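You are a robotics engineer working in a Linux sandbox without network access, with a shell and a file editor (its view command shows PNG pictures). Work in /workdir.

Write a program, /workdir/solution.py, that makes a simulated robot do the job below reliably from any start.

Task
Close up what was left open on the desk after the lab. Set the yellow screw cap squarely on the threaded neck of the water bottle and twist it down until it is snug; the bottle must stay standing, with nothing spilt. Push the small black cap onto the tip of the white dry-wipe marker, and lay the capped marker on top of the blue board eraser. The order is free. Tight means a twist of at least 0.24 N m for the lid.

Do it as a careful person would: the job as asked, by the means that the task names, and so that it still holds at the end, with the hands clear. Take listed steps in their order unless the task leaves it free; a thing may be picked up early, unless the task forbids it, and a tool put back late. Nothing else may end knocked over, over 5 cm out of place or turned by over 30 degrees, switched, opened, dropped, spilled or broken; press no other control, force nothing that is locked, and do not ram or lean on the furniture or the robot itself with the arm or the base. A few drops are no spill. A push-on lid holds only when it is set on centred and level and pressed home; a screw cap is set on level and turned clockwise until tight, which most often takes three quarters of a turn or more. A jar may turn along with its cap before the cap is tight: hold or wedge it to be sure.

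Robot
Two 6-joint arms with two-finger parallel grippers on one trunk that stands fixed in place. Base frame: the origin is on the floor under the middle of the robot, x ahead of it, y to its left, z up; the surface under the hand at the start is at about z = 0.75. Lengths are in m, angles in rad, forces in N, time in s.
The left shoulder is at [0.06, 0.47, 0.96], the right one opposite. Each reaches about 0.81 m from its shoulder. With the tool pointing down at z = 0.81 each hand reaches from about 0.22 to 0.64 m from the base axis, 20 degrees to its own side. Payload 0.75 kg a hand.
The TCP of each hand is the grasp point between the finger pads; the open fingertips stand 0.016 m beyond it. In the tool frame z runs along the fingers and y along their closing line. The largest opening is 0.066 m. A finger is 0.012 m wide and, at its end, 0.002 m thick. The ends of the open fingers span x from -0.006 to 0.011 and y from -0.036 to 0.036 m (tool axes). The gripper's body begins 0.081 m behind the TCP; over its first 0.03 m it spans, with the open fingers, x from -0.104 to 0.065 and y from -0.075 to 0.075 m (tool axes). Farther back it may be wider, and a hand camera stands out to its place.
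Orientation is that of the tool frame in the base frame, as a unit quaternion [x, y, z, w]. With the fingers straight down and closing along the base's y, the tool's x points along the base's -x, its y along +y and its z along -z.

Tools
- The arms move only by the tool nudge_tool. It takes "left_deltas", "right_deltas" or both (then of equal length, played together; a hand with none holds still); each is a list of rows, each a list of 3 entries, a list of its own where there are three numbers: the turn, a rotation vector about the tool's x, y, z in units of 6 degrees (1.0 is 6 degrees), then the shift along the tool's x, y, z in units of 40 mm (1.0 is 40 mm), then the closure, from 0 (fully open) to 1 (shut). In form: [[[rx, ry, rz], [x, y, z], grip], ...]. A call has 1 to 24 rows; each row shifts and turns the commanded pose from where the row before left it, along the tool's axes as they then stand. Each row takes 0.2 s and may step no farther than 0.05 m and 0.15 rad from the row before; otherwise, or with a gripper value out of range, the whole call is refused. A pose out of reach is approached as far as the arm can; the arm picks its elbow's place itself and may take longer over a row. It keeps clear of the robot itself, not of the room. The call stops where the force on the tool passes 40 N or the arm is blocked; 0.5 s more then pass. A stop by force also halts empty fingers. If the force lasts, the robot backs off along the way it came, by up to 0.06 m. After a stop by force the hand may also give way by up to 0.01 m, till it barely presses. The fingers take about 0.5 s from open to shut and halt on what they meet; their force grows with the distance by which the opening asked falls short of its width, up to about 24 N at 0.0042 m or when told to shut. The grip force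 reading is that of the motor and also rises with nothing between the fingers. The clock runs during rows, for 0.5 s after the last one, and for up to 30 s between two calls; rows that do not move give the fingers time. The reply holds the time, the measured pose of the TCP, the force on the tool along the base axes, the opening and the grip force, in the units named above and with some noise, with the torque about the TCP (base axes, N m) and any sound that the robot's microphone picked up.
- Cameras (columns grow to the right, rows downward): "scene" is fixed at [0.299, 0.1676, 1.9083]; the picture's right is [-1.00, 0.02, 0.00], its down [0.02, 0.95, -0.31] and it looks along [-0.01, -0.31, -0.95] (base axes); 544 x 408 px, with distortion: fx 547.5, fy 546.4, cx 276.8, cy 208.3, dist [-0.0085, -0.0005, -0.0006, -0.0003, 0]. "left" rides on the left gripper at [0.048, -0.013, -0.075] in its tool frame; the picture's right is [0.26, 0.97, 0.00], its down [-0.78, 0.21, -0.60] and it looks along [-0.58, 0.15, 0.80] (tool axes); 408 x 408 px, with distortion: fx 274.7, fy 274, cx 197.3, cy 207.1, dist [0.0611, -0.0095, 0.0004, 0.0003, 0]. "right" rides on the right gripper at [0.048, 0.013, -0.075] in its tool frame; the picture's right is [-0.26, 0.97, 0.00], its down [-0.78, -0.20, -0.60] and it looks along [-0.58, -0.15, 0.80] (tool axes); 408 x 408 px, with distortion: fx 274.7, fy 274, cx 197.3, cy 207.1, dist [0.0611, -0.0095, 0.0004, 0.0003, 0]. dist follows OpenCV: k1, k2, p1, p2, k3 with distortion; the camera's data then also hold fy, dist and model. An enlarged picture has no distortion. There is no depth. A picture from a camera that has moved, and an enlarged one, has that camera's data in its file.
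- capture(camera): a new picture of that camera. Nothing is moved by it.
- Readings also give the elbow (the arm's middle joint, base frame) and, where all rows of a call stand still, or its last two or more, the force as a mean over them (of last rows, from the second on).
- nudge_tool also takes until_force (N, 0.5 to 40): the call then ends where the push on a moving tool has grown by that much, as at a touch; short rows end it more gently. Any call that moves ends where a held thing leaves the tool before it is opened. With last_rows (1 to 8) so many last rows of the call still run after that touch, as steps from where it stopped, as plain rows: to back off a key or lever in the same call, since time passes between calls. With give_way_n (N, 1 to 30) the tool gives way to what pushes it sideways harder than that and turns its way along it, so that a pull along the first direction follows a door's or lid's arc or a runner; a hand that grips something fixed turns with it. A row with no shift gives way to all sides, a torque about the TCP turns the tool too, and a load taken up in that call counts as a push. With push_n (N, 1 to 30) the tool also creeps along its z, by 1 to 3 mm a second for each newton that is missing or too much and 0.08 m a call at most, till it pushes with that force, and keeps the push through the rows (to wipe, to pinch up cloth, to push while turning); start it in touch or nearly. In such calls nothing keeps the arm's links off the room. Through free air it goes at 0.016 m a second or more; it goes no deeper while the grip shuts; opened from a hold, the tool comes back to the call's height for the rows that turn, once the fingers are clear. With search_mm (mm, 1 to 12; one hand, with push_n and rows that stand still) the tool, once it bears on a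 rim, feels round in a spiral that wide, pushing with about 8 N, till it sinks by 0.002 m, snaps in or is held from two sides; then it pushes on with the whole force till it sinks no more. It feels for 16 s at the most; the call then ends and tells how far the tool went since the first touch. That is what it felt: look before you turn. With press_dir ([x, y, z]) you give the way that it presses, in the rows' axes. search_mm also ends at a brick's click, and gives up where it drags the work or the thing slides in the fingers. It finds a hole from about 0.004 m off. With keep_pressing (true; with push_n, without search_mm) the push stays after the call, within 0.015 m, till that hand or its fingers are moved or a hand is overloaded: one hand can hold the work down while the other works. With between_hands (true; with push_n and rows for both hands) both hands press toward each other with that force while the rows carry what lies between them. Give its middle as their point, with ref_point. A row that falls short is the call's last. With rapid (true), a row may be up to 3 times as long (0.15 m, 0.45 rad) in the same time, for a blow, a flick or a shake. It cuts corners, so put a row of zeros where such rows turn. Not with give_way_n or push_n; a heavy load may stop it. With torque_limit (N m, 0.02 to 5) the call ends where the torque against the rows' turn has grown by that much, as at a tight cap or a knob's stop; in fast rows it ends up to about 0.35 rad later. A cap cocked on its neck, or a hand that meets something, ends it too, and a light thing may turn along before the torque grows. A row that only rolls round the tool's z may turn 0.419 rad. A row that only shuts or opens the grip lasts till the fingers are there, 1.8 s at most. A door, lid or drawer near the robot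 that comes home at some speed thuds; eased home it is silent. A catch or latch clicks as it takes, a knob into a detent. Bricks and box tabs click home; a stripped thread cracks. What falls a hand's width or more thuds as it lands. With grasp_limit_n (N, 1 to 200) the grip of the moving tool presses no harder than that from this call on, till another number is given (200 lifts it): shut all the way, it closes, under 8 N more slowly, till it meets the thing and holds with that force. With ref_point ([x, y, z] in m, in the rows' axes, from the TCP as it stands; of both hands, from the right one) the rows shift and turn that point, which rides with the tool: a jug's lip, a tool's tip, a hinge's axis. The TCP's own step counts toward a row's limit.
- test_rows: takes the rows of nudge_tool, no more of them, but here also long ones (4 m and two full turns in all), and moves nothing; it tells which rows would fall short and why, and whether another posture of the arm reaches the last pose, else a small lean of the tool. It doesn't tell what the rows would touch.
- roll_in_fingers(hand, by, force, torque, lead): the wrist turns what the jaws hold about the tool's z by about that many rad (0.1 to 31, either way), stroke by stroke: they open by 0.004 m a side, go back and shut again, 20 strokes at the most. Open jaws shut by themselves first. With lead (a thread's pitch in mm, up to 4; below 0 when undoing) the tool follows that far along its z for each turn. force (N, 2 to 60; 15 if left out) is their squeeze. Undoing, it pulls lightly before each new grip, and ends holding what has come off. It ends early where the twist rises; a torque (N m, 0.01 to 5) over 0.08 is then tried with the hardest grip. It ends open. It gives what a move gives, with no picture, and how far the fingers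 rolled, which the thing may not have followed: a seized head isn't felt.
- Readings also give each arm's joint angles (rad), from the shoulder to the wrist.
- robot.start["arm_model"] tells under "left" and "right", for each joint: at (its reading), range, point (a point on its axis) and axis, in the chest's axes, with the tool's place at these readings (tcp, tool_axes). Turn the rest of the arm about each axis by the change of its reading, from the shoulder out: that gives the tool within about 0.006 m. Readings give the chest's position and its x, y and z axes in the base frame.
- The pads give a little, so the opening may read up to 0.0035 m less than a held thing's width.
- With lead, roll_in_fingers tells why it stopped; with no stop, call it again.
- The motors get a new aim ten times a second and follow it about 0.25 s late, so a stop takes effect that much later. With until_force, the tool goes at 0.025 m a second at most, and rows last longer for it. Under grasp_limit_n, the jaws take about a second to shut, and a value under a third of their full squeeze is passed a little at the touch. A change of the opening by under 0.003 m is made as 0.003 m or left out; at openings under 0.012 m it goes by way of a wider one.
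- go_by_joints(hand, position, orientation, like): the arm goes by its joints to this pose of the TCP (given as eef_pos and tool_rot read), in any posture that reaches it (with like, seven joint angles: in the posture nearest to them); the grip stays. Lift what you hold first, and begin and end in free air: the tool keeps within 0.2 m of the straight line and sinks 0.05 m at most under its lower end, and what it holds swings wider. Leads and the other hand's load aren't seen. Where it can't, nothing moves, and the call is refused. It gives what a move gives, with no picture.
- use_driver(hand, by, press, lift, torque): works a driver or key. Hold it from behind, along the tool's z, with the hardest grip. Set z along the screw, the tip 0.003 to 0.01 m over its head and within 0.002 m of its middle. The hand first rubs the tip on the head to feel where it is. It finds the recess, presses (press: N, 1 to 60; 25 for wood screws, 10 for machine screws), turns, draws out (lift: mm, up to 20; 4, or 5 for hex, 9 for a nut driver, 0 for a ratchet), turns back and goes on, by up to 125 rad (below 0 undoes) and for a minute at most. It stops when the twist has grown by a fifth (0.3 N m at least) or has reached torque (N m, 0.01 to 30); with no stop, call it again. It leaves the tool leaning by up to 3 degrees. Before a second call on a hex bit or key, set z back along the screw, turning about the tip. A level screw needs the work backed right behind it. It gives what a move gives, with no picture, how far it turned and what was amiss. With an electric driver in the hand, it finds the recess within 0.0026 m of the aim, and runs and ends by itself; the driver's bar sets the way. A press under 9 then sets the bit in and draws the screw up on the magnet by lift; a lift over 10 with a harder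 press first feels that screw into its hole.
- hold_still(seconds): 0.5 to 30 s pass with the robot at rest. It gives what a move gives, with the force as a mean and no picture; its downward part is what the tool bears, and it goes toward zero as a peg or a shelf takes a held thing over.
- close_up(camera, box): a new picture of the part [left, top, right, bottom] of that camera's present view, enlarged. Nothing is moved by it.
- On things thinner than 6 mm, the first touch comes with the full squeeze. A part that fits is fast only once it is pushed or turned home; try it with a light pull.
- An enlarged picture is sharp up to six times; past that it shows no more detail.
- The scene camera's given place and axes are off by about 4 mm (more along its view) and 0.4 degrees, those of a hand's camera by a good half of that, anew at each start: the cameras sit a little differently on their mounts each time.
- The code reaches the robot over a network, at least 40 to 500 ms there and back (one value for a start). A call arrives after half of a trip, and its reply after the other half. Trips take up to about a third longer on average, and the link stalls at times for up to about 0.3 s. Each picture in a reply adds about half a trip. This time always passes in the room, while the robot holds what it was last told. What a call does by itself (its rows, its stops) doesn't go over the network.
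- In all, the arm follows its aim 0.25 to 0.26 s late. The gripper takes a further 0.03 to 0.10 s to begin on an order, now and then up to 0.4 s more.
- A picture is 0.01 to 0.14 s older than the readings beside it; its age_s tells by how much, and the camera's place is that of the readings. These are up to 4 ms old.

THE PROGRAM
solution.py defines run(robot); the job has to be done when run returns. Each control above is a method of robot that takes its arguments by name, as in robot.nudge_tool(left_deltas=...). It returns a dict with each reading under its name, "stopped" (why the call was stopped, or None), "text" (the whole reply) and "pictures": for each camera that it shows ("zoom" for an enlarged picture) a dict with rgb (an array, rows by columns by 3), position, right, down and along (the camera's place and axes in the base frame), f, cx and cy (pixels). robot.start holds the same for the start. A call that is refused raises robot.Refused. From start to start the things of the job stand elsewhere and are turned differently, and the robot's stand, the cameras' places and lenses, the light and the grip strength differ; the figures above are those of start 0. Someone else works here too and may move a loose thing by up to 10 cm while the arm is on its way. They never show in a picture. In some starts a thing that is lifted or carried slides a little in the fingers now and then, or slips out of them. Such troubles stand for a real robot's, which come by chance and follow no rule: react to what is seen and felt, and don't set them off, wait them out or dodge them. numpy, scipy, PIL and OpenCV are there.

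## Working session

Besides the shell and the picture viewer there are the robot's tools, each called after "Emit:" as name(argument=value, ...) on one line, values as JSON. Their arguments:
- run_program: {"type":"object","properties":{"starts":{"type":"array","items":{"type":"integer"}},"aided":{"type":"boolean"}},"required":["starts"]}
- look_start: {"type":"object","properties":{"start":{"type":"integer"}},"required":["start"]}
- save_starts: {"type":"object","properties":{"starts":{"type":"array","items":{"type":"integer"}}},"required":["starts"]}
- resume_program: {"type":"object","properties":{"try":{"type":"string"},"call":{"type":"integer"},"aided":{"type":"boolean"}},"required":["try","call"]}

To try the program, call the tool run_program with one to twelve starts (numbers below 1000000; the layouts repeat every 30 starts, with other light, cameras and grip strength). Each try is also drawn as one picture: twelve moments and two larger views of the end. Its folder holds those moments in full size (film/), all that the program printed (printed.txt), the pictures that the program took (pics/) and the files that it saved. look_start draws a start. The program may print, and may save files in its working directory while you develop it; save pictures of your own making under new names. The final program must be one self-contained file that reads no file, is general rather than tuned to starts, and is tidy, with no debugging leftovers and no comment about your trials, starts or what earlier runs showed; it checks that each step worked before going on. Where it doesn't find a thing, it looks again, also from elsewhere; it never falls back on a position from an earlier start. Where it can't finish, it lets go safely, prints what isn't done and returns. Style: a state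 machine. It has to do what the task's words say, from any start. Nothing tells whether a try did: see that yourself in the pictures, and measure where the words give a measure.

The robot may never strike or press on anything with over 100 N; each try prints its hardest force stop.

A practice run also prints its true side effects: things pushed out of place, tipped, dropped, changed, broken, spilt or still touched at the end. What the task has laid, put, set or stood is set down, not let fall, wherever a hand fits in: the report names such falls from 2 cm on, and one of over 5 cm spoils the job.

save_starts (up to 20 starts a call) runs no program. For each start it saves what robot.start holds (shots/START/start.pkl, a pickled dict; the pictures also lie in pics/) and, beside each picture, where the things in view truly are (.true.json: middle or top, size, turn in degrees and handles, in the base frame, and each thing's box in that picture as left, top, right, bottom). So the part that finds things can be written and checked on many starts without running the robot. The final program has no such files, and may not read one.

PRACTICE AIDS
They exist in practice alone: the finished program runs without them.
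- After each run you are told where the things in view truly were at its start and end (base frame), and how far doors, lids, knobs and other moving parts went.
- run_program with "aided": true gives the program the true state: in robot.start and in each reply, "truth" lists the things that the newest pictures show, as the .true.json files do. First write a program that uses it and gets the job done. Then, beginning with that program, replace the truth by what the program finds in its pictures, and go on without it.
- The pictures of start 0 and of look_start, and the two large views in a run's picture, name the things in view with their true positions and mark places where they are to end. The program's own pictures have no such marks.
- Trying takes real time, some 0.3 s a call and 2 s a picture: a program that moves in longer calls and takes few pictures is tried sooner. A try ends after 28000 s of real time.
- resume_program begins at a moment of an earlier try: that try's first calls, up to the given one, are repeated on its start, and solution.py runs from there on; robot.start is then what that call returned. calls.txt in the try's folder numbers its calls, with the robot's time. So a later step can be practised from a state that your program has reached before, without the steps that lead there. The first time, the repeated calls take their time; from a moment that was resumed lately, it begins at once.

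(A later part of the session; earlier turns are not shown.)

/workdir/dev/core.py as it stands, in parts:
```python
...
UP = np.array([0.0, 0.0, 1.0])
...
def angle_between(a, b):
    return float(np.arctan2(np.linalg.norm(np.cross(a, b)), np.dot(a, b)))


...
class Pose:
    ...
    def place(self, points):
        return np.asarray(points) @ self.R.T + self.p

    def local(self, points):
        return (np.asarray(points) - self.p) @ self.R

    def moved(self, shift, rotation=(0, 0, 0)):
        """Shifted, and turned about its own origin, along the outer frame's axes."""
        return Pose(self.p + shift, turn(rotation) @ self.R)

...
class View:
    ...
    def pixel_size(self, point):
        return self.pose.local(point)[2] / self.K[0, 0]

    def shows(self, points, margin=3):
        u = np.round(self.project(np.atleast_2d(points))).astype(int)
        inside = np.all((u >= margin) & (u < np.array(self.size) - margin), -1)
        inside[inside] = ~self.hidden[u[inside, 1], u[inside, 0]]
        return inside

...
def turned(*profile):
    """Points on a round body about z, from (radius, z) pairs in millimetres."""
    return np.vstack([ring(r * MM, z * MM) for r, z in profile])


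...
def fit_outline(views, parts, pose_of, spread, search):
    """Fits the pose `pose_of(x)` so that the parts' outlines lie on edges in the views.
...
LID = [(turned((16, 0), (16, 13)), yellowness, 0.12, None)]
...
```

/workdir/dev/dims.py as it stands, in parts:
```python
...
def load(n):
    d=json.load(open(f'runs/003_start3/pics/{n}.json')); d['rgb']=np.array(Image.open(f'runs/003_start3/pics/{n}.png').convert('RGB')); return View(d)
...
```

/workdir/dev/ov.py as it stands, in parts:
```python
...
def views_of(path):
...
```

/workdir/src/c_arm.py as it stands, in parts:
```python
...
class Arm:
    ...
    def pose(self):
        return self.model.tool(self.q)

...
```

```bash
cd /workdir; cat src/c_arm.py; cat dev/h.py; cat solution.py
```

```text
# ---------------------------------------------------------------------- arms

FULL_OPENING = 0.066
FINGERTIP = 0.016
CAMERA_SEAT = {
    "left": Pose([0.048, -0.013, -0.075], [[0.2566, -0.7762, -0.5759], [0.9665, 0.2061, 0.1529],
                                           [0.0, -0.5958, 0.8031]]),
    "right": Pose([0.048, 0.013, -0.075], [[-0.2566, -0.7762, -0.5759], [0.9665, -0.2061, -0.1529],
                                           [0.0, -0.5958, 0.8031]]),
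}


def finger_shape(side, opening):
    """Corner points of one finger in the tool frame."""
    sections = ((16, -1.3, 8.8, 0, 2), (-10, -9, 17, 2, 13), (-46, -28, 33, 5, 26), (-72, -20, 22, 5, 26))
    return np.array([[x * MM, side * (opening / 2 + y * MM), z * MM]
                     for z, x0, x1, y0, y1 in sections for x in (x0, x1) for y in (y0, y1)])


class ArmModel:
    """Learns from located pictures where the tool truly is for given joint readings.

    The unknowns are the frame's shift and turn, the joints' zero errors, their sag under the
    arm's weight, and a small error of the tool frame.
    """

    SPREAD = np.r_[[0.008] * 3, [0.008] * 3, [0.015] * 3, [0.04] * 3, 0.002, 0.002, 0.02, 0.02,
                   [0.001] * 3, [0.005] * 3]
    NOISE = np.diag(np.r_[[0.35 * MM] * 3, [0.1 * DEG] * 3] ** 2)

    def __init__(self, shoulder):
        self.shoulder = shoulder
        self.x, self.covariance = np.zeros(len(self.SPREAD)), np.diag(self.SPREAD ** 2)
        self.last_q, self.last_rest = np.zeros(6), np.zeros(6)

    def smooth(self, q, x):
        tool, points, axes = chain(self.shoulder, q)
        masses = np.array([(points[1] + points[2]) / 2, (points[2] + points[3]) / 2,
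                           points[3] + 0.08 * tool.axis])
        true_q = q + x[6:12]
        for joint, first, give in zip((1, 2, 3, 4), (0, 1, 2, 2), x[12:16]):
            lever = (masses[first:] - points[joint]).sum(0)
            true_q[joint] += give * 8.0 * (lever[0] * axes[joint, 1] - lever[1] * axes[joint, 0])
        pose = chain(self.shoulder, true_q)[0] @ Pose(x[16:19], turn(x[19:22]))
        middle, frame_turn = np.array([0.4, -0.2, DESK_Z]), turn(x[3:6])
        return Pose(middle + x[:3] + frame_turn @ (pose.p - middle), frame_turn @ pose.R)

    def tool(self, q):
        rest = self.last_rest * np.exp(-np.sum((q - self.last_q) ** 2) / 0.6 ** 2)
        return self.smooth(q, self.x).moved(rest[:3], rest[3:])

    def joints(self, tool, near=None):
        """The joint readings at which the tool truly stands at this pose, or None."""
        q = joints_for(self.shoulder, tool, near)
        if q is None:
            return None
        for _ in range(6):
            gap = self.tool(q).gap_to(tool)
            if np.abs(gap).max() < 1e-4:
                break
            q = q + damped_step(jacobian(self.shoulder, q), gap, 0.004)
        return q

    def learn(self, q, tool, covariance):
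        """Takes in a measured tool pose, unless it contradicts all that is known."""
        expected = self.smooth(q, self.x)
        slopes = np.array([expected.gap_to(self.smooth(q, self.x + 1e-4 * e)) / 1e-4
                           for e in np.eye(len(self.x))]).T
        spread = slopes @ self.covariance @ slopes.T + self.NOISE + covariance
        surprise = expected.gap_to(tool)
        if surprise @ np.linalg.solve(spread + 60 * self.NOISE, surprise) > 40:
            return False
        gain = self.covariance @ slopes.T @ np.linalg.inv(spread)
        self.x = self.x + gain @ surprise
        self.covariance = self.covariance - gain @ slopes @ self.covariance
        rest = self.smooth(q, self.x).gap_to(tool)
        self.last_q, self.last_rest = q, 4 * self.NOISE @ np.linalg.solve(4 * self.NOISE + covariance, rest)
        return True


def damped_step(slopes, gap, damping):
    weight = np.r_[1, 1, 1, 0.2, 0.2, 0.2]
    a = slopes * weight[:, None]
    return np.linalg.solve(a.T @ a + damping ** 2 * np.eye(6), a.T @ (gap * weight))


class Arm:
    """One arm, moved in true coordinates, with its joints' friction made up for."""

    LEAD = np.array([[-2, -33, -6, -1, -6, -4], [2, 3, 2, 4, 2, 3]]) * 1e-3
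    STIFFNESS = np.array([100.0, 280.0, 240.0, 15.0, 37.0, 10.0])

    def __init__(self, robot, side, desk):
        self.robot, self.side, self.desk = robot, side, desk
        start, model = robot.start, robot.start["arm_model"][side]
        self.shoulder = np.array(start["chest position"]).round(2) + model["point"][1]
        self.signs = np.ones(6) if model["axis"][0][2] > 0 else np.array([-1, 1, 1, -1, 1, -1.0])
        self.model = ArmModel(self.shoulder)
        self.camera = CAMERA_SEAT[side]
        self.lead = self.LEAD.copy()
        self.closure = 0.0
        self.read(start)
        self.command = self.q.copy()
        self.sent = chain(self.shoulder, self.q)[0]
        self.load = np.zeros(6)

    def read(self, reply):
        self.reply = reply
        degrees = np.round(np.array(reply[self.side + "_joint angles"])[[0, 1, 3, 4, 5, 6]] / DEG, 1)
        rough = degrees * DEG * self.signs
        self.measured = Pose(reply[self.side + "_eef_pos"],
                             Rotation.from_quat(reply[self.side + "_tool_rot"]).as_matrix())
        trust = np.r_[[6.0] * 3, [0.55] * 3]
        slopes = jacobian(self.shoulder, rough) * trust[:, None]
        gap = chain(self.shoulder, rough)[0].gap_to(self.measured) * trust
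        self.q = rough + np.linalg.solve(slopes.T @ slopes + np.eye(6), slopes.T @ gap)
        self.opening = reply[self.side + "_width"]
        self.force = np.array(reply[self.side + "_force"])

    @property
    def pose(self):
        return self.model.tool(self.q)

    def reset_command(self):
        self.command, self.sent, self.load = self.q.copy(), self.measured, np.zeros(6)

    def rows_to(self, commands):
        rows = []
        for q in commands:
            goal = chain(self.shoulder, q)[0]
            gap = self.sent.gap_to(goal)
            count = int(max(np.linalg.norm(gap[:3]) / 0.048, np.linalg.norm(gap[3:]) / 0.145)) + 1
            for left in range(count, 0, -1):
                following = self.sent.toward(goal, 1 / left)
                step = self.sent.inverse() @ following
                rows.append([(turn_of(step.R) / (6 * DEG)).tolist(), (step.p / 0.04).tolist(), self.closure])
                self.sent = following
            self.command = q
        return rows

    def still(self, count):
        return [[[0, 0, 0], [0, 0, 0], self.closure]] * count

    def play(self, rows, **options):
        """Plays rows; tells whether they all ran."""
        for first in range(0, len(rows), 24):
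            reply = self.robot.nudge_tool(**{self.side + "_deltas": rows[first:first + 24]}, **options)
            self.read(reply)
            if reply["stopped"] or "out of reach" in reply["text"]:
                self.reset_command()
                return False
        return True

    def commands_along(self, path, push=None):
        """Commands that make the joints follow `path` in spite of friction, bearing on with `push`."""
        offset = np.clip(self.command - self.q - self.load, *self.lead)
        previous, first_load, commands = self.q, self.load, []
        for index, q in enumerate(path):
            moves = np.abs(q - previous) > 1.5e-3
            offset = np.where(moves, np.where(q > previous, self.lead[1], self.lead[0]), offset)
            previous = np.where(moves, q, previous)
            load = np.zeros(6)
            if push is not None:
                slopes = jacobian(self.shoulder, q)[:3]
                load, offset[1] = slopes.T @ push / self.STIFFNESS, self.lead[int(slopes[:, 1] @ push > 0), 1]
            self.load = first_load + (index + 1) / len(path) * (load - first_load)
            commands.append(q + offset + self.load)
        return commands

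    def follow(self, path, push=None, free=True, **options):
        """Moves through joint angles. In free air it learns the shoulder's friction on the way."""
        before = path[-2] if len(path) > 1 else self.q
        if not self.play(self.rows_to(self.commands_along(path, push)) + self.still(1), **options):
            return False
        if free and push is None and abs(path[-1][1] - before[1]) > 4e-3:
            way = int(path[-1][1] > before[1])
            seen = np.clip(self.command[1] - self.q[1] - self.LEAD[way, 1], -0.015, 0.015) + self.LEAD[way, 1]
            self.lead[way, 1] += 0.4 * (seen - self.lead[way, 1])
        return True

    def line(self, goal, step=0.03, start=None, near=None):
        """Joint angles along the straight way to a tool pose."""
        start, q = start or self.pose, self.q if near is None else near
        gap, path = start.gap_to(goal), []
        count = int(max(np.linalg.norm(gap[:3]) / step, np.linalg.norm(gap[3:]) / (4 * step))) + 1
        for index in range(count):
            q = self.model.joints(start.toward(goal, (index + 1) / count), q)
            if q is None or np.any(q < JOINT_LOW + 0.03) or np.any(q > JOINT_HIGH - 0.03):
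                raise Setback(f"the {self.side} arm cannot reach a pose")
            path.append(q)
        return path

    def move(self, goal, step=0.03, **options):
        return self.follow(self.line(goal, step), **options)

    def settle(self, goal, within=0.6 * MM, loose=None, tries=12):
        """Trims the pose until it is within so much of the goal; along `loose` it may be farther off."""
        weight = np.diag([1, 1, 1, 0.07, 0.07, 0.07])
        if loose is not None:
            weight[:3, :3] -= 0.85 * np.outer(loose, loose)
        for attempt in range(tries):
            gap = weight @ self.pose.gap_to(goal)
            if np.linalg.norm(gap) < within * (1 + attempt / tries):
                return True
            slopes = weight @ jacobian(self.shoulder, self.q)
            offset = self.command[1] - self.q[1] - self.load[1]
            for reluctance in (0.02, 0.25):
                damping = np.diag([0.02, reluctance, 0.02, 0.01, 0.01, 0.01]) ** 2
                step = np.linalg.solve(slopes.T @ slopes + damping, slopes.T @ gap)
                slack = self.lead[int(step[1] > 0), 1] - offset
                if abs(slack) < 0.015:
                    break
            else:
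                step[1] = step[1] + slack / 0.7 if abs(step[1]) > 1.5e-3 else 0
            self.play(self.rows_to([self.command + 0.7 * step]) + self.still(1))
        return False

    def grip(self, opening, limit=200):
        self.closure = float(np.clip(1 - opening / FULL_OPENING, 0, 1))
        self.play(self.still(3), grasp_limit_n=limit)

    def picture(self, around=None, width=None):
        """A picture of this hand's camera, placed by the model; enlarged around a point if given."""
        whole = self.robot.start["pictures"][self.side]
        size = np.array(whole["rgb"].shape[1::-1])
        box, camera = np.r_[0, 0, size], self.pose @ self.camera
        if around is not None:
            x, y, z = camera.local(around)
            half = np.clip(whole["f"] * width / 2 / max(z, 0.02), size[0] / 12, size[0] / 2)
            middle = np.clip(np.array([x, y]) / max(z, 0.02) * whole["f"] + [whole["cx"], whole["cy"]],
                             half, size - half)
            box = np.r_[middle - half, middle + half]
        view = View(self.robot.close_up(camera=self.side, box=[int(v) for v in box])["pictures"]["zoom"])
        view.pose = camera
        return view

    def hide_fingers(self, view):
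        tool = view.pose @ self.camera.inverse()
        for side in (-1, 1):
            view.hide(tool.place(finger_shape(side, self.opening)), int(1 + view.K[0, 0] / 200))

    def look(self, around=None, width=None):
        """Takes a picture. A whole picture also finds the hand's true pose on the desk map."""
        view = self.picture(around, width)
        self.hide_fingers(view)
        if around is None:
            covariance = self.desk.locate(view)
            view.located = covariance is not None and self.take_in(view, covariance)
            if not view.located:
                view.pose = self.pose @ self.camera
        return view

    def take_in(self, view, covariance):
        tool = view.pose @ self.camera.inverse()
        lever = np.eye(6)
        lever[:3, 3:] = np.cross(tool.p - view.pose.p, np.eye(3))
        return self.model.learn(self.q, tool, lever @ covariance @ lever.T)

    def seat_camera(self):
        """Finds how the camera truly sits on the hand, from the open fingertips in its picture."""
        view, nominal = self.picture(), CAMERA_SEAT[self.side]
        view.pose = nominal
        far = np.sign(-nominal.p[1])
        parts = []
        for side, (inner, outer) in ((far, (-4.6, 13.9)), (-far, (-2.5, 14.9))):
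            corners = [(-1.2, 16), (8.8, 16), (outer, 0), (inner, 0)]
            body = np.array([[x * MM, side * self.opening / 2, z * MM] for x, z in corners])
            parts.append((body, blackness, 0.12, lambda points, eye: points[:, 2] > 2 * MM))
        fit = fit_outline([view], parts, lambda x: Pose(x[:3], turn(x[3:])),
                          np.r_[[4 * MM] * 3, [0.1 * DEG] * 3], 7 * MM)
        if fit.holds(0.9, 0.6):
            self.camera = fit.pose.inverse() @ nominal
        return fit


import sys; sys.path.insert(0,'/workdir/dev')
import contextlib, traceback, time, pickle
from core import *
from lib import Rec, tiles
np.set_printoptions(precision=2,suppress=True,linewidth=220)
def harness(go):
    def run(robot):
        robot=Rec(robot)
        with open('out.txt','w') as f, contextlib.redirect_stdout(f):
            try: go(robot)
            except Exception: traceback.print_exc(file=f)
            finally: robot.save()
    return run
def truth(reply,name):
    return next((t for t in reply['truth'] if t['name']==name),None)
def setup(robot):
    desk=DeskMap(); R=Arm(robot,'right',desk); L=Arm(robot,'left',desk)
    R.move(Pose([0.3,-0.6,1.2],pointing(-30*DEG)),0.045)
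    n=len(robot.log); tiles(robot)
    views=[View(r['pictures']['zoom']) for _,_,r in robot.log[n:]]
    for v in views: desk.add(v)
    return desk,R,L,views
def extra(r):
    return [l for l in r['text'].split('\n') if not l.startswith(('left_','right_','chest','time','left joints','right joints'))]
def show(A,goal=None,tag=''):
    r=A.reply; s=A.side
    e='' if goal is None else f"err {goal.gap_to(A.pose)[:3]*1e3} {goal.gap_to(A.pose)[3:]/DEG}"
    print(tag,'t',r['time'],e,'off',(A.command-A.q)*1e3,'F',r[s+'_force'],'T',r[s+'_wrist_torque'],'w',r[s+'_width'],r[s+'_finger_force'],r['stopped'],extra(r))
import ov
FITS=[]
def note(view,parts,fit,tag):
    FITS.append(ov.overlay(view,parts,fit.pose,300,text=f'{tag} {fit.in_sight:.2f} {fit.agreed:.2f}')); ov.sheet(FITS[-36:],6,'fits.png')
def measure(A,parts,guess,width,spread=(0.005,0.005,1e-4,1e-4,1e-4,1e-4),search=0.01,tag='',whole=True):
    mid=guess.place(np.vstack([p[0] for p in parts]).mean(0))
    if whole: print('located',A.look().located)
    v=A.look(mid,width)
    f=fit_outline([v],parts,lambda x:guess.moved(x[:3],x[3:]),np.array(spread),search)
    print('fit',tag,guess.gap_to(f.pose)[:3]*1e3,guess.gap_to(f.pose)[3:]/DEG,round(f.in_sight,2),round(f.agreed,2)); note(v,parts,f,tag)
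    return f.pose
def calibrate(R):
    R.move(Pose([0.36,-0.15,1.1],pointing(40*DEG)),0.045); R.look()
    R.move(Pose([0.44,-0.12,0.88],pointing(40*DEG)),0.045)
    f=R.seat_camera(); print('seat',f.in_sight,f.agreed,f.pose.p*1e3)
    R.model=ArmModel(R.shoulder); print(R.look().located)
def settle(A,goal,*a,**k):
    n=len(A.robot.log); ok=A.settle(goal,*a,**k); show(A,goal,f'settled {ok} in {len(A.robot.log)-n}')
def tr(robot,*names):
    r=robot.capture(camera='scene')
    for t in r['truth']:
        if t['name'] in names: print('   truth',{k:v for k,v in t.items() if k not in('box','size')})
import sys; sys.path.insert(0,'/workdir/dev')
from h import *
def go(robot):
    desk,R,L,views=setup(robot)
    T={t['name']:t for t in robot.start['truth']}
    calibrate(R)
    G=lambda n:Pose([*T[n]['centre'][:2],0.75])
    lid,bottle=G('lid'),G('water bottle')
    R.move(Pose([0.36,-0.15,1.05],pointing(40*DEG)),0.045)
    yb=azimuth(bottle.p-R.shoulder)
    R.move(Pose(bottle.p+[0,0,0.27],pointing(yb)),0.045)
    bottle=measure(R,NECK,bottle,0.07,search=0.015,tag='neck')
    D=pointing(70*DEG)
    R.move(Pose(lid.p+[0.01,0.01,0.28],D),0.045); R.move(Pose(lid.p+[0,0,0.11],D),0.03)
    lid=measure(R,LID,lid,0.08,search=0.015,tag='lid')
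    R.grip(0.05); R.move(Pose(lid.p+[0,0,0.045],D))
    lid=measure(R,LID,lid,0.06,search=0.004,tag='lid')
    goal=Pose(lid.p+[0,0,0.019]-0.002*D[:,0],D)
    R.move(goal.moved([0,0,0.004]),0.008); settle(R,goal,0.7*MM)
    R.grip(0); show(R,goal,'gripped'); held=R.pose.inverse()@lid
    R.move(goal.moved([0,0,0.03]),0.01)
    S=(0.003,0.003,0.003,0.1,0.1,1e-4)
    held=R.pose.inverse()@measure(R,LID,R.pose@held,0.06,S,0.004,'held'); print('held',held.p*1e3,held.axis)
    tr(robot,'lid','water bottle')
    R.move(Pose(lid.p+[0,0,0.27],D),0.03)
    def tool(h,yaw): return Pose(bottle.p+[0,0,h],pointing(yaw)@held.R)
    def over(h,yaw):
        Rt=pointing(yaw); Rt=swing(Rt@held.axis,UP)@Rt
        return Pose(bottle.p+[0,0,h]-Rt@held.p,Rt)
    y0=yb+150*DEG
    R.move(over(0.24,yb),0.03); R.look(); R.move(over(0.24,y0),0.03)
    for h in (0.235,0.222):
        R.move(over(h,y0),0.01)
        bottle=measure(R,NECK,bottle,0.06,search=0.004,tag='neck')
    held=R.pose.inverse()@measure(R,LID,R.pose@held,0.06,S,0.003,'held',False); print('held',held.p*1e3,held.axis)
    R.move(over(0.218,y0),0.01); settle(R,over(0.217,y0),loose=UP)
    H=lambda:((R.pose@held).p-bottle.p)*1e3
    for h in np.arange(0.214,0.197,-0.002):
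        R.move(over(h,y0),0.01,free=False); show(R,over(h,y0),f'down {h:.3f} {H()}')
        if H()[2]>h*1e3+4: break
    R.look((R.pose@held).p,0.07); tr(robot,'lid','water bottle')
    yaw=y0
    for i in range(15):
        h=H()[2]*MM; yaw-=20*DEG
        R.move(over(h,yaw),0.03,push=-UP*8,torque_limit=0.5); show(R,over(h,yaw),f'turn {(y0-yaw)/DEG:.0f} {H()}')
        tr(robot,'lid','water bottle')
        if R.reply['stopped']: break
    R.look((R.pose@held).p,0.07)
    R.move(R.pose,free=False); R.grip(0.06); R.move(R.pose.moved([0,0,0.06])); R.look(bottle.p+[0,0,0.205],0.07)
run=harness(go)
```

View /workdir/start0/pics/000_scene.png

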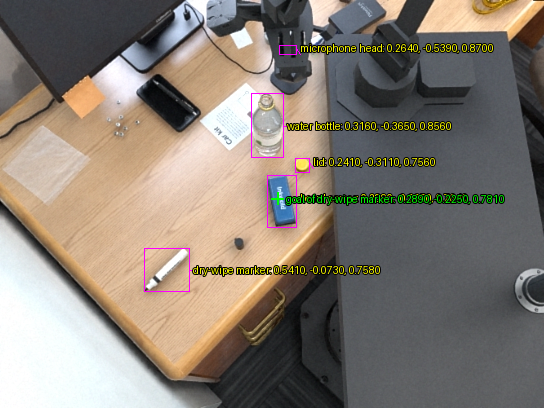

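```bash
cd /workdir; cat dev/lib.py dev/ov.py dev/t_dim.py dev/t_fit.py; cat shots/0/pics/000_scene.true.json | python3 -m json.tool --compact | cut -c1-3000; cat runs/010_start10/out.txt | cut -c1-260; ls runs/010_start10
```

```text
import numpy as np, pickle, cv2
from scipy.spatial.transform import Rotation as Rot
class Rec:
    """logs all calls"""
    def __init__(s,robot):
        s.r=robot; s.start=robot.start; s.log=[('start',{},robot.start)]; s.Refused=robot.Refused
    def __getattr__(s,n):
        f=getattr(s.r,n)
        def g(**k):
            r=f(**k); s.log.append((n,k,r)); return r
        return g
    def save(s): pickle.dump(s.log,open('log.pkl','wb'))
def proj(c,P):
    d=np.asarray(P)-c['position']; z=d@c['along']; x=d@c['right']/z; y=d@c['down']/z
    k=c.get('dist',np.zeros(5)); r2=x*x+y*y; s=1+k[0]*r2+k[1]*r2*r2
    return np.stack([c['cx']+c['f']*x*s,c['cy']+c.get('fy',c['f'])*y*s],-1)
def rows_to(p0,R0,p1,R1,g,step=0.03,rstep=0.12):
    rv=Rot.from_matrix(R0.T@R1).as_rotvec()
    n=int(max(1,np.ceil(np.linalg.norm(p1-p0)/step),np.ceil(np.linalg.norm(rv)/rstep)))
    rows=[];R=R0.copy()
    for i in range(n):
        rows.append([[float(v) for v in rv/n/np.radians(6)],[float(v) for v in R.T@((p1-p0)/n)/0.04],g])
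        R=R@Rot.from_rotvec(rv/n).as_matrix()
    return rows
def down(yaw,tilt=0,roll=0):
    return Rot.from_euler('z',yaw,degrees=True).as_matrix()@Rot.from_euler('y',-tilt,degrees=True).as_matrix()@np.diag([-1.,1,-1])@Rot.from_euler('z',roll,degrees=True).as_matrix()
class Arm:
    def __init__(s,robot,h):
        s.r=robot;s.h=h;s.p=np.array(robot.start[h+'_eef_pos']);s.R=Rot.from_quat(robot.start[h+'_tool_rot']).as_matrix();s.g=0.0
    def go(s,p=None,R=None,step=0.03,rstep=0.12,quiet=False,**k):
        p=s.p if p is None else np.array(p,float); R=s.R if R is None else R
        rows=rows_to(s.p,s.R,p,R,s.g,step,rstep)
        for i in range(0,len(rows),24):
            r=s.r.nudge_tool(**{s.h+'_deltas':rows[i:i+24]},**k)
            if r['stopped']: print('STOP',r['stopped']); break
        s.p,s.R=p,R
        if not quiet: s.show(r)
        return r
    def show(s,r):
        h=s.h
        print(h,'t',r['time'],'cmd',np.round(s.p,4),'err mm',np.round((np.array(r[h+'_eef_pos'])-s.p)*1000,1),'deg',np.round(Rot.from_matrix(Rot.from_quat(r[h+'_tool_rot']).as_matrix()@s.R.T).as_rotvec(degrees=True),1),'F',r[h+'_force'],'T',r[h+'_wrist_torque'],'w',r[h+'_width'],r[h+'_finger_force'],'q',r[h+'_joint angles'])
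        ex=[l for l in r['text'].split('\n') if not l.startswith(('left_','right_','chest','time','left joints','right joints'))]
        if ex: print('   ',ex)
def tiles(robot,zoom=3):
    c=robot.start['pictures']['scene']
    P=np.array([[x,y,0.75] for x,y in((0.17,-0.17),(0.51,0.15),(0.78,-0.12),(0.5,-0.45),(0.17,-0.5))])
    u=proj(c,P); lo=np.maximum(u.min(0),0); hi=np.minimum(u.max(0),[544,408]); w=np.array([544,408])/zoom
    n=np.ceil((hi-lo)/(w-8)).astype(int)
    for i in range(n[0]):
        for j in range(n[1]):
            a=lo+(hi-lo-w)*np.array([i/max(n[0]-1,1),j/max(n[1]-1,1)]); a=np.clip(a,0,np.array([544,408])-w)
            robot.close_up(camera='scene',box=[int(a[0]),int(a[1]),int(a[0]+w[0]),int(a[1]+w[1])])
import sys; sys.path.insert(0,'/workdir/dev')
from core import *
import pickle
def overlay(view,parts,pose,size=400,pad=0.25,text=''):
    pts=np.vstack([view.project(pose.place(p[0])) for p in parts]); lo,hi=pts.min(0),pts.max(0); c=(lo+hi)/2; h=max((hi-lo).max()*(0.5+pad),8)
    s=size/(2*h); M=np.array([[s,0,size/2-s*c[0]],[0,s,size/2-s*c[1]]])
    im=cv2.warpAffine(view.rgb,M,(size,size),flags=cv2.INTER_CUBIC)
    for body,score,least,keep in parts:
        p,n=outline(view,pose,body)
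        k=np.ones(len(p),bool) if keep is None else keep(p,pose.local(view.pose.p))
        k&=view.shows(pose.place(p))
        u=view.project(pose.place(p))
        step=max(1,int(len(u)/70))
        for a in (u[k]@M[:,:2].T+M[:,2])[::step]: cv2.circle(im,(int(a[0]*16),int(a[1]*16)),16,(255,0,255),-1,cv2.LINE_AA,4)
    cv2.putText(im,text,(3,14),0,0.45,(255,0,0),1); return im
def sheet(ims,cols,out='/workdir/dev/o.png'):
    ims=list(ims); ims+= [np.zeros_like(ims[0])]*(-len(ims)%cols)
    cv2.imwrite(out,np.vstack([np.hstack(ims[i:i+cols]) for i in range(0,len(ims),cols)])[...,::-1])
def views_of(path):
    log=pickle.load(open(path,'rb'))
    class R: start=log[0][2]
    desk=DeskMap(); out=[]; arms={s:Arm(R,s,desk) for s in('left','right')}; T={}
    for i,(n,k,r) in enumerate(log):
        for t in r.get('truth',[]): T.setdefault(t['name'],t)
        if 'right_eef_pos' in r: [a.read(r) for a in arms.values()]
        if n in('capture','close_up'):
            v=View(list(r['pictures'].values())[0]); v.cam=k['camera']; v.i=i
            if v.cam=='scene': desk.add(v); v.located=False
            else:
                a=arms[v.cam]; v.pose=a.pose@a.camera; a.hide_fingers(v); v.located=False
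                if n=='capture' or k['box']==[0,0,408,408]:
                    c=desk.locate(v); v.located=c is not None and a.take_in(v,c)
            out.append(v)
    return out,T
from ov import *
np.set_printoptions(precision=2,suppress=True,linewidth=200)
V,T=pickle.load(open('v_006_start0.pkl','rb'))
c=np.array(T['water bottle']['centre']); g=Pose([c[0]-0.006,c[1]-0.002,0.75])
VV=[v for v in V if v.shows(g.place([0,0,0.198]))[0] and v.pose.local(g.place([0,0,0.198]))[2]>0.03]
for rho in (0.3,1.0,1.6):
    parts=[(turned(*[(16-rho+rho*np.cos(a),198+rho*np.sin(a)) for a in np.linspace(-1.5,1.5,7)]),yellowness,0.12,facing)]
    f=fit_outline(VV,parts,lambda x:Pose(g.p+x[:3],np.diag([1+x[3],1+x[3],1])),np.array([.01,.01,.01,.1]),0.004)
    print(rho,(f.pose.p-g.p)*1e3,f.pose.R[0,0]*16,f.agreed)
from ov import *
np.set_printoptions(precision=1,suppress=True,linewidth=200)
import os
f='/workdir/dev/v_%s.pkl'%sys.argv[1]
if not os.path.exists(f): pickle.dump(views_of(f'/workdir/runs/{sys.argv[1]}/log.pkl'),open(f,'wb'))
V,T=pickle.load(open(f,'rb'))
def guess(name):
    t=T[name]; c=np.array(t['centre']); c[2]=0.75
    if name=='dry-wipe marker': return Pose(c-0.061*heading(45*DEG)+[0,0,0.0085],rot_z(45*DEG)@rot_y(np.pi/2))
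    return Pose(c,rot_z(t['yaw']*DEG))
ims=[]
for name,parts in (('lid',LID),('marker cap',CAP),('water bottle',NECK),('board eraser',ERASER),('dry-wipe marker',MARKER)):
    if len(sys.argv)>2 and sys.argv[2] not in name: continue
    g=guess(name); mid=np.vstack([p[0] for p in parts]).mean(0); n=0
    for v in V:
        if not v.shows(g.place(mid))[0] or v.pose.local(g.place(mid))[2]<0.03: continue
        fit=fit_outline([v],parts,lambda x:g.moved([x[0],x[1],0],[0,0,x[2]]),np.array([0.01,0.01,0.1]),0.012)
        print(name,v.i,v.cam,'px %.2f'%(v.pixel_size(g.place(mid))*1e3),(fit.pose.place(mid)-g.place(mid))*1e3,'%.2f %.2f'%(fit.in_sight,fit.agreed))
        ims.append(overlay(v,parts,fit.pose,300,text=f'{v.i} {v.cam} {fit.agreed:.2f}'))
sheet(ims[:24],6)
{"time_s":0.0,"things":[{"name":"dry-wipe marker","centre":[0.541,-0.073,0.758],"size":[0.017,0.017,0.122],"yaw":-45.0,"tilt":90,"foot_top_z":[0.747,0.77],"box":[144,248,189,291]},{"name":"board eraser","centre":[0.289,-0.225,0.764],"size":[0.11,0.045,0.028],"yaw":99.0,"tilt":0,"foot_top_z":[0.75,0.778],"box":[267,175,296,227]},{"name":"water bottle","centre":[0.316,-0.365,0.856],"size":[0.064,0.064,0.213],"yaw":-38.0,"tilt":0,"foot_top_z":[0.75,0.963],"box":[251,93,283,157]},{"name":"microphone mute key","centre":[0.264,-0.539,0.925],"handles":[[0.264,-0.539,0.926]],"moves":"slides","axis":[0.0,0.0,-1.0],"now":-0.0,"shut_open":[0.0,0.002]},{"name":"microphone head","centre":[0.264,-0.539,0.87],"handles":[[0.264,-0.539,0.895]],"moves":"turns","axis":[-0.71,-0.71,0.0],"pivot":[0.264,-0.539,0.842],"now":-0.0,"shut_open":[0.0,35.0],"box":[279,45,296,54]},{"name":"lid","centre":[0.241,-0.311,0.756],"size":[0.032,0.032,0.013],"yaw":-45.0,"tilt":0,"foot_top_z":[0.75,0.763],"box":[295,158,309,172]}]}
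seat 1.0 1.0 [-0.41  0.46  1.17]
True
located True
fit neck [-0.28 -6.59  0.09] [ 0. -0. -0.] 1.0 0.93
located True
fit lid [-1.24 -8.57 -0.05] [-0.  0. -0.] 1.0 0.46
located True
fit lid [ 0.05 -0.08 -0.02] [-0.  0. -0.] 1.0 0.46
settled True in 3 t 29.8 err [-0.22  0.62  0.54] [ 0.01  0.03 -0.05] off [  2.18   7.91  12.71  21.4   -6.55 -18.32] F [2.7, 2.8, 6.2] T [-0.01, -0.08, 0.02] w 0.05 0.1 None []
gripped t 31.3 err [-0.55  0.37  0.23] [ 0.03 -0.02  0.  ] off [  1.93   7.7   10.6   21.86  -3.38 -18.05] F [6.9, 2.5, 13.9] T [-0.49, 0.25, -0.01] w 0.0306 30.2 None []
located True
fit held [-0.06  0.16 -3.9 ] [-3.16  2.52 -0.  ] 0.71 0.99
held [ 2.04 -0.49 23.12] [-0.07 -0.02 -1.  ]
   truth {'name': 'water bottle', 'centre': [0.459, -0.274, 0.856], 'yaw': -173.0, 'tilt': 0, 'foot_top_z': [0.75, 0.963]}
   truth {'name': 'lid', 'centre': [0.243, -0.312, 0.789], 'yaw': -45.0, 'tilt': 1, 'foot_top_z': [0.782, 0.795]}
located True
fit neck [-0.77 -0.92  0.04] [-0.  0.  0.] 1.0 0.86
located True
fit neck [-0.46  0.18  0.02] [-0.  0. -0.] 0.98 0.89
fit held [-0.37  0.06  0.23] [ 0.97  3.01 -0.  ] 0.72 0.98
held [ 1.66 -0.53 22.92] [-0.01 -0.01 -1.  ]
settled True in 2 t 52.1 err [ 0.38  0.32 -0.65] [ 0.09 -0.08 -0.02] off [  2.15 -35.01   8.77  -2.8   -2.66   2.55] F [20.6, 8.0, 4.6] T [-0.04, 0.38, 0.02] w 0.0306 30.3 None []
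down 0.214 [  1.5    1.01 216.19] t 53.1 err [1.35 0.91 2.18] [ 0.24 -0.38 -0.02] off [  1.92 -27.38   8.02  -2.09  -5.08   2.32] F [13.5, 5.1, 2.8] T [-0.07, 0.34, 0.03] w 0.0306 30.2 None []
down 0.212 [  2.87   1.29 213.2 ] t 54.2 err [2.62 1.24 1.18] [ 0.14 -0.63  0.03] off [0.8  2.18 8.72 1.47 0.18 1.49] F [4.4, 1.5, 7.6] T [-0.15, 0.38, 0.07] w 0.0306 29.9 None []
down 0.210 [  1.2    0.26 210.79] t 55.4 err [1.11 0.29 0.78] [-0.06 -0.22  0.02] off [ 0.08  0.87  6.64  6.7  -0.01  0.7 ] F [5.5, 1.3, 6.2] T [-0.14, 0.31, 0.09] w 0.0306 30.2 None []
down 0.208 [  2.2    1.37 209.94] t 56.5 err [2.02 1.3  1.92] [ 0.16 -0.44  0.03] off [-0.99 -0.63 10.77  4.79 -5.01 -0.07] F [3.9, 2.2, 9.7] T [-0.29, 0.35, -0.01] w 0.0306 29.9 None []
down 0.206 [  2.28   1.36 209.94] t 57.5 err [2.1  1.3  3.93] [ 0.16 -0.45  0.02] off [ -1.97  -1.1   15.98   4.83 -11.07  -0.93] F [-1.1, 0.8, 6.6] T [-0.37, 0.25, 0.03] w 0.0306 30.7 None []
down 0.204 [  3.92   1.2  210.29] t 58.6 err [3.54 1.01 6.26] [ 0.5  -0.94 -0.06] off [-0.16  2.75 17.32  2.98 -6.47 -0.13] F [12.7, 6.1, 17.3] T [-0.51, 0.33, 0.11] w 0.0306 30.2 None []
   truth {'name': 'water bottle', 'centre': [0.46, -0.274, 0.857], 'yaw': -173.0, 'tilt': 0, 'foot_top_z': [0.75, 0.963]}
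   truth {'name': 'lid', 'centre': [0.463, -0.273, 0.97], 'yaw': 61.0, 'tilt': 1, 'foot_top_z': [0.963, 0.977]}
turn 20 [  3.93  -2.45 210.15] t 60.5 err [ 3.59 -2.21 -0.17] [-0.64 -0.85  0.45] off [ 2.54 14.44 14.45  5.4   9.32  8.91] F [11.7, 3.7, 16.1] T [-0.05, -0.47, 0.07] w 0.0306 29.8 None []
   truth {'name': 'water bottle', 'centre': [0.458, -0.274, 0.857], 'yaw': -173.0, 'tilt': 1, 'foot_top_z': [0.75, 0.964]}
   truth {'name': 'lid', 'centre': [0.463, -0.277, 0.97], 'yaw': 41.0, 'tilt': 0, 'foot_top_z': [0.963, 0.976]}
turn 40 [  3.51  -3.59 210.06] t 62.2 err [ 3.27 -3.19 -0.11] [-1.01 -0.59  0.43] off [ 2.45 12.22 17.99 10.61  1.43  7.79] F [14.6, 5.4, 18.6] T [-0.36, -0.07, 0.1] w 0.0306 30.4 None []
   truth {'name': 'water bottle', 'centre': [0.458, -0.273, 0.857], 'yaw': -173.0, 'tilt': 0, 'foot_top_z': [0.75, 0.964]}
   truth {'name': 'lid', 'centre': [0.463, -0.279, 0.97], 'yaw': 22.0, 'tilt': 0, 'foot_top_z': [0.963, 0.976]}
turn 60 [  3.63  -4.17 210.24] t 63.9 err [ 3.45 -3.8   0.15] [-0.95 -0.42  0.35] off [  4.91  11.1   20.59   8.57 -10.09   9.08] F [14.7, 4.3, 21.3] T [-0.5, 0.45, 0.19] w 0.0306 29.6 None []
   truth {'name': 'water bottle', 'centre': [0.458, -0.272, 0.857], 'yaw': -174.0, 'tilt': 1, 'foot_top_z': [0.75, 0.964]}
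   truth {'name': 'lid', 'centre': [0.462, -0.28, 0.97], 'yaw': 2.0, 'tilt': 0, 'foot_top_z': [0.963, 0.977]}
turn 80 [  4.69  -4.66 210.86] t 65.6 err [ 4.4  -4.31  0.58] [-0.89 -0.71  0.35] off [ 6.32 12.67 19.63 10.22 -5.29 10.39] F [12.6, 2.8, 19.3] T [-0.35, 0.21, 0.21] w 0.0306 30.0 None []
   truth {'name': 'water bottle', 'centre': [0.459, -0.271, 0.857], 'yaw': -174.0, 'tilt': 2, 'foot_top_z': [0.75, 0.965]}
   truth {'name': 'lid', 'centre': [0.462, -0.28, 0.971], 'yaw': -19.0, 'tilt': 1, 'foot_top_z': [0.964, 0.977]}
turn 100 [  3.47  -3.99 211.18] t 67.4 err [ 3.3  -3.72  0.29] [-0.69 -0.41  0.13] off [ 6.56 12.86 18.38  5.18 -6.52  7.64] F [12.1, 3.4, 20.3] T [-0.36, 0.46, 0.23] w 0.0306 30.0 None []
   truth {'name': 'water bottle', 'centre': [0.459, -0.268, 0.858], 'yaw': -174.0, 'tilt': 3, 'foot_top_z': [0.749, 0.966]}
   truth {'name': 'lid', 'centre': [0.461, -0.28, 0.971], 'yaw': -39.0, 'tilt': 1, 'foot_top_z': [0.964, 0.978]}
turn 120 [  3.29  -3.49 211.7 ] t 69.3 err [ 3.06 -3.24  0.5 ] [-0.63 -0.57  0.01] off [ 5.18 15.05 15.76  6.24 -3.94  4.19] F [5.4, -0.3, 16.2] T [-0.08, -0.14, 0.1] w 0.0306 30.2 None []
   truth {'name': 'water bottle', 'centre': [0.461, -0.266, 0.858], 'yaw': -174.0, 'tilt': 4, 'foot_top_z': [0.749, 0.967]}
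   truth {'name': 'lid', 'centre': [0.46, -0.279, 0.972], 'yaw': -59.0, 'tilt': 1, 'foot_top_z': [0.964, 0.979]}
turn 140 [  0.83  -4.34 212.11] t 71.0 err [ 0.8  -4.05  0.4 ] [-0.72 -0.06  0.03] off [ 5.74 17.25 12.21  4.39 -3.38  5.57] F [-2.6, -2.7, 11.4] T [0.14, -0.36, 0.05] w 0.0306 30.4 None []
   truth {'name': 'water bottle', 'centre': [0.462, -0.265, 0.858], 'yaw': -174.0, 'tilt': 5, 'foot_top_z': [0.748, 0.968]}
   truth {'name': 'lid', 'centre': [0.457, -0.279, 0.972], 'yaw': -79.0, 'tilt': 1, 'foot_top_z': [0.965, 0.979]}
turn 160 [  1.02  -2.44 212.31] t 72.7 err [ 0.92 -2.22  0.19] [-0.54 -0.24  0.04] off [ 2.76 16.91  3.95  3.48 -4.22  2.92] F [-6.3, -3.2, 9.0] T [-0.2, 0.26, 0.14] w 0.0306 30.2 None []
   truth {'name': 'water bottle', 'centre': [0.464, -0.264, 0.858], 'yaw': -175.0, 'tilt': 6, 'foot_top_z': [0.748, 0.969]}
   truth {'name': 'lid', 'centre': [0.457, -0.277, 0.972], 'yaw': -99.0, 'tilt': 2, 'foot_top_z': [0.965, 0.979]}
turn 180 [  0.67  -2.96 212.34] t 74.4 err [ 0.62 -2.73  0.03] [-0.57 -0.11 -0.05] off [ 3.77 16.94  3.29  3.28 -0.71  2.45] F [-16.2, -7.5, 2.6] T [0.07, -0.47, 0.05] w 0.0306 29.6 None []
   truth {'name': 'water bottle', 'centre': [0.466, -0.265, 0.858], 'yaw': -175.0, 'tilt': 6, 'foot_top_z': [0.748, 0.969]}
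   truth {'name': 'lid', 'centre': [0.457, -0.277, 0.972], 'yaw': -119.0, 'tilt': 2, 'foot_top_z': [0.965, 0.979]}
turn 200 [ -0.04  -2.36 212.53] t 76.0 err [-0.06 -2.16  0.18] [-0.49 -0.06  0.14] off [ 2.66 18.21  1.88  1.86 -1.01  5.  ] F [-14.4, -6.7, 4.1] T [0.14, -0.46, 0.01] w 0.0306 29.7 None []
   truth {'name': 'water bottle', 'centre': [0.468, -0.266, 0.858], 'yaw': -175.0, 'tilt': 6, 'foot_top_z': [0.748, 0.969]}
   truth {'name': 'lid', 'centre': [0.456, -0.276, 0.972], 'yaw': -139.0, 'tilt': 2, 'foot_top_z': [0.965, 0.979]}
turn 220 [  0.35  -2.16 212.69] t 77.8 err [ 0.3  -1.93  0.17] [-0.57 -0.13  0.26] off [ 1.72 17.15  3.34  3.67 -1.12  5.84] F [-15.2, -7.5, 3.5] T [0.08, -0.55, 0.02] w 0.0306 29.6 None []
   truth {'name': 'water bottle', 'centre': [0.47, -0.268, 0.858], 'yaw': -175.0, 'tilt': 7, 'foot_top_z': [0.748, 0.969]}
   truth {'name': 'lid', 'centre': [0.457, -0.275, 0.972], 'yaw': -159.0, 'tilt': 2, 'foot_top_z': [0.965, 0.979]}
turn 240 [  0.06  -1.68 210.47] t 79.4 err [ 0.16 -1.41 -2.23] [-0.65  0.22  0.3 ] off [-2.87 11.35  3.92  2.   -2.36  6.23] F [-10.0, -3.6, 3.2] T [0.0, -0.22, 0.07] w 0.0306 30.2 None []
   truth {'name': 'water bottle', 'centre': [0.472, -0.27, 0.858], 'yaw': -174.0, 'tilt': 7, 'foot_top_z': [0.748, 0.969]}
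   truth {'name': 'lid', 'centre': [0.457, -0.274, 0.97], 'yaw': -179.0, 'tilt': 2, 'foot_top_z': [0.963, 0.977]}
turn 260 [  2.86  -1.37 210.16] t 81.1 err [ 2.64 -1.23 -0.29] [-0.35 -0.54  0.2 ] off [-1.3  14.15 14.25  2.71 -1.39  5.64] F [1.2, 1.1, 13.4] T [-0.13, -0.28, 0.08] w 0.0306 30.1 None []
   truth {'name': 'water bottle', 'centre': [0.474, -0.272, 0.858], 'yaw': -174.0, 'tilt': 8, 'foot_top_z': [0.748, 0.968]}
   truth {'name': 'lid', 'centre': [0.46, -0.273, 0.97], 'yaw': 161.0, 'tilt': 1, 'foot_top_z': [0.963, 0.977]}
turn 280 [  1.05  -1.39 209.72] t 82.8 err [ 1.   -1.19 -0.43] [-0.49 -0.15  0.28] off [-1.93 14.19 13.67  1.34 -0.21  5.98] F [-5.7, -2.4, 8.5] T [-0.06, -0.7, 0.04] w 0.0306 30.0 None []
   truth {'name': 'water bottle', 'centre': [0.474, -0.275, 0.858], 'yaw': -174.0, 'tilt': 8, 'foot_top_z': [0.748, 0.969]}
   truth {'name': 'lid', 'centre': [0.459, -0.273, 0.97], 'yaw': 141.0, 'tilt': 2, 'foot_top_z': [0.963, 0.977]}
turn 300 [  2.08  -1.98 209.82] t 84.5 err [ 1.91 -1.69  0.12] [-0.71 -0.45  0.3 ] off [-3.31 14.43 15.16  6.53  0.23  4.67] F [1.0, 0.9, 14.2] T [-0.22, -0.3, 0.08] w 0.0306 30.0 None []
   truth {'name': 'water bottle', 'centre': [0.474, -0.279, 0.858], 'yaw': -174.0, 'tilt': 9, 'foot_top_z': [0.747, 0.97]}
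   truth {'name': 'lid', 'centre': [0.461, -0.274, 0.97], 'yaw': 121.0, 'tilt': 1, 'foot_top_z': [0.963, 0.977]}
calls.txt
film
film.png
fits.png
log.pkl
out.txt
pics
printed.txt
solution.py
```

```bash
cd /workdir; ls runs/010_start10/pics | head -50; python3 dev/mont.py 3 500 runs/010_start10/fits.png >/dev/null 2>&1; cat dev/mont.py
```

```text
000_left.json
000_left.png
000_right.json
000_right.png
000_scene.json
000_scene.png
002_zoom.json
002_zoom.png
003_zoom.json
003_zoom.png
004_zoom.json
004_zoom.png
005_zoom.json
005_zoom.png
006_zoom.json
006_zoom.png
007_zoom.json
007_zoom.png
010_zoom.json
010_zoom.png
012_zoom.json
012_zoom.png
013_zoom.json
013_zoom.png
017_zoom.json
017_zoom.png
018_zoom.json
018_zoom.png
022_zoom.json
022_zoom.png
023_zoom.json
023_zoom.png
027_zoom.json
027_zoom.png
028_zoom.json
028_zoom.png
036_zoom.json
036_zoom.png
037_zoom.json
037_zoom.png
038_scene.json
038_scene.png
042_zoom.json
042_zoom.png
046_zoom.json
046_zoom.png
047_zoom.json
047_zoom.png
049_zoom.json
049_zoom.png
import sys, numpy as np, cv2, os
from PIL import Image
def mont(files,out,cols=4,h=408):
    ims=[]
    for f in files:
        im=Image.open(f).convert('RGB')
        if im.height!=h: im=im.resize((int(im.width*h/im.height),h),Image.LANCZOS)
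        a=np.array(im).copy(); cv2.putText(a,os.path.basename(f)[:-4],(3,14),0,0.5,(255,0,0),1); ims.append(a)
    rows=[np.hstack(ims[i:i+cols]) for i in range(0,len(ims),cols)]
    W=max(r.shape[1] for r in rows)
    Image.fromarray(np.vstack([np.pad(r,((0,0),(0,W-r.shape[1]),(0,0))) for r in rows])).save(out)
if __name__=='__main__':
    mont(sys.argv[3:],'/workdir/dev/o.png',int(sys.argv[1]),int(sys.argv[2]))
```

View /workdir/runs/010_start10/fits.png

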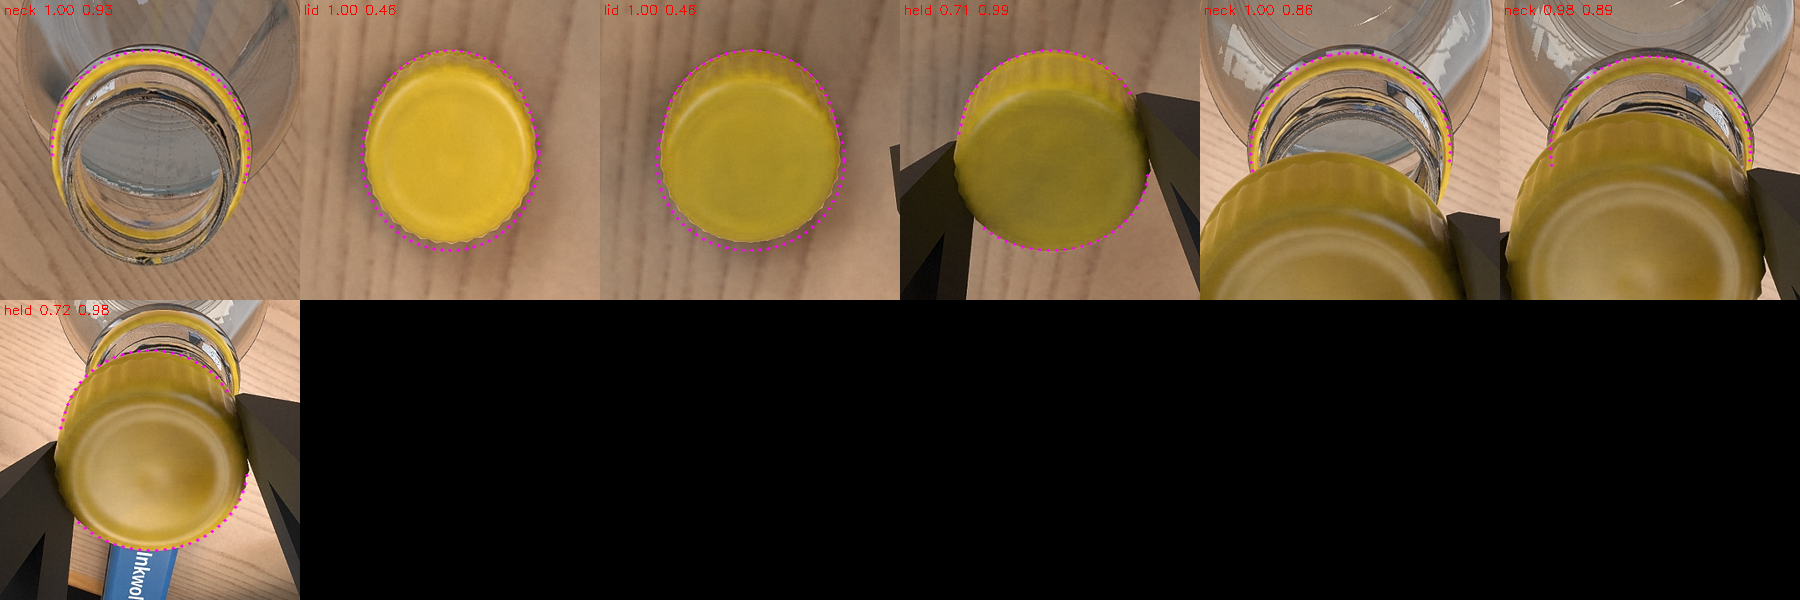

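```bash
cd /workdir/dev; cat > t_lid.py <<'E'
from ov import *
import os
np.set_printoptions(precision=2,suppress=True,linewidth=200)
for run in ('006_start0','010_start10','004_start3','004_start8'):
    f='/workdir/dev/v_%s.pkl'%run
    if not os.path.exists(f): pickle.dump(views_of(f'/workdir/runs/{run}/log.pkl'),open(f,'wb'))
    V,T=pickle.load(open(f,'rb'))
    c=np.array(T['lid']['centre']); g=Pose([c[0],c[1],0.75])
    VV=[v for v in V if v.cam!='scene' and v.shows(g.place([0,0,0.006]))[0] and v.pose.local(g.p)[2]>0.03 and (run!='010_start10' or v.i<30)]
    print(run,[(v.i,round(v.pixel_size(g.p)*1e3,2),round(np.degrees(angle_between(v.pose.p-g.p,UP)))) for v in VV])
    if not VV: continue
    g=fit_outline(VV,LID,lambda x:g.moved([x[0],x[1],0]),np.array([.01,.01]),0.012).pose
    for prof in (((16,0),(16,13)),((16,0),(15.5,11.5),(14,13)),((16,0),(15.5,11),(13.5,13)),((15.8,0),(15.3,11.5),(14,13)),((15.8,0),(15.4,10.5),(14,12.5)),((15.7,0),(15.5,10.5),(13,13))):
        parts=[(turned(*prof),yellowness,0.12,None)]
        f=fit_outline(VV,parts,lambda x:Pose(g.p+[x[0],x[1],0],np.diag([1+x[2],1+x[2],1+x[3]])),np.array([.01,.01,.1,.3]),0.004)
        f2=fit_outline(VV,parts,lambda x:Pose(g.p+[x[0],x[1],0]),np.array([.01,.01]),0.004)
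        print(prof,(f.pose.p-g.p)*1e3,np.diag(f.pose.R)[1:]*[16,13],round(f.agreed,2),round(f2.agreed,2))
E
python3 t_lid.py
```

```text
006_start0 []
010_start10 [(19, np.float64(0.63), 15), (20, np.float64(0.2), 15), (23, np.float64(0.46), 24), (24, np.float64(0.16), 24)]
((16, 0), (16, 13)) [-0.28 -0.52  0.  ] [15.47 11.47] 0.96 0.43
((16, 0), (15.5, 11.5), (14, 13)) [-0.07 -0.17  0.  ] [15.86 12.42] 0.95 0.88
((16, 0), (15.5, 11), (13.5, 13)) [-0.07 -0.17  0.  ] [15.86 12.98] 0.95 0.9
((15.8, 0), (15.3, 11.5), (14, 13)) [-0.07 -0.17  0.  ] [16.06 12.43] 0.95 0.94
((15.8, 0), (15.4, 10.5), (14, 12.5)) [-0.1  -0.22  0.  ] [16.   13.62] 0.95 0.97
((15.7, 0), (15.5, 10.5), (13, 13)) [-0.18 -0.36  0.  ] [15.95 13.81] 0.96 0.97
004_start3 [(79, np.float64(1.43), 69)]
((16, 0), (16, 13)) [-0.41  0.01  0.  ] [15.28 12.61] 0.96 0.89
((16, 0), (15.5, 11.5), (14, 13)) [-0.6  -0.23  0.  ] [15.65 13.2 ] 0.96 0.92
((16, 0), (15.5, 11), (13.5, 13)) [-0.65 -0.27  0.  ] [15.66 13.33] 1.0 0.92
((15.8, 0), (15.3, 11.5), (14, 13)) [-0.6  -0.18  0.  ] [15.8  13.17] 0.96 0.96
((15.8, 0), (15.4, 10.5), (14, 12.5)) [-0.6  -0.22  0.  ] [15.82 13.69] 0.96 0.92
((15.7, 0), (15.5, 10.5), (13, 13)) [-0.59 -0.12  0.  ] [15.85 13.55] 1.0 1.0
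004_start8 [(79, np.float64(1.39), 70)]
((16, 0), (16, 13)) [-0.4   0.33  0.  ] [15.22 12.82] 1.0 0.89
((16, 0), (15.5, 11.5), (14, 13)) [-0.45  0.21  0.  ] [15.36 13.48] 0.96 0.96
((16, 0), (15.5, 11), (13.5, 13)) [-0.6   0.06  0.  ] [15.51 13.56] 0.96 0.96
((15.8, 0), (15.3, 11.5), (14, 13)) [-0.43  0.3   0.  ] [15.5  13.44] 1.0 1.0
((15.8, 0), (15.4, 10.5), (14, 12.5)) [-0.44  0.29  0.  ] [15.51 13.97] 1.0 0.96
((15.7, 0), (15.5, 10.5), (13, 13)) [-0.51  0.24  0.  ] [15.67 13.75] 0.96 0.96
```

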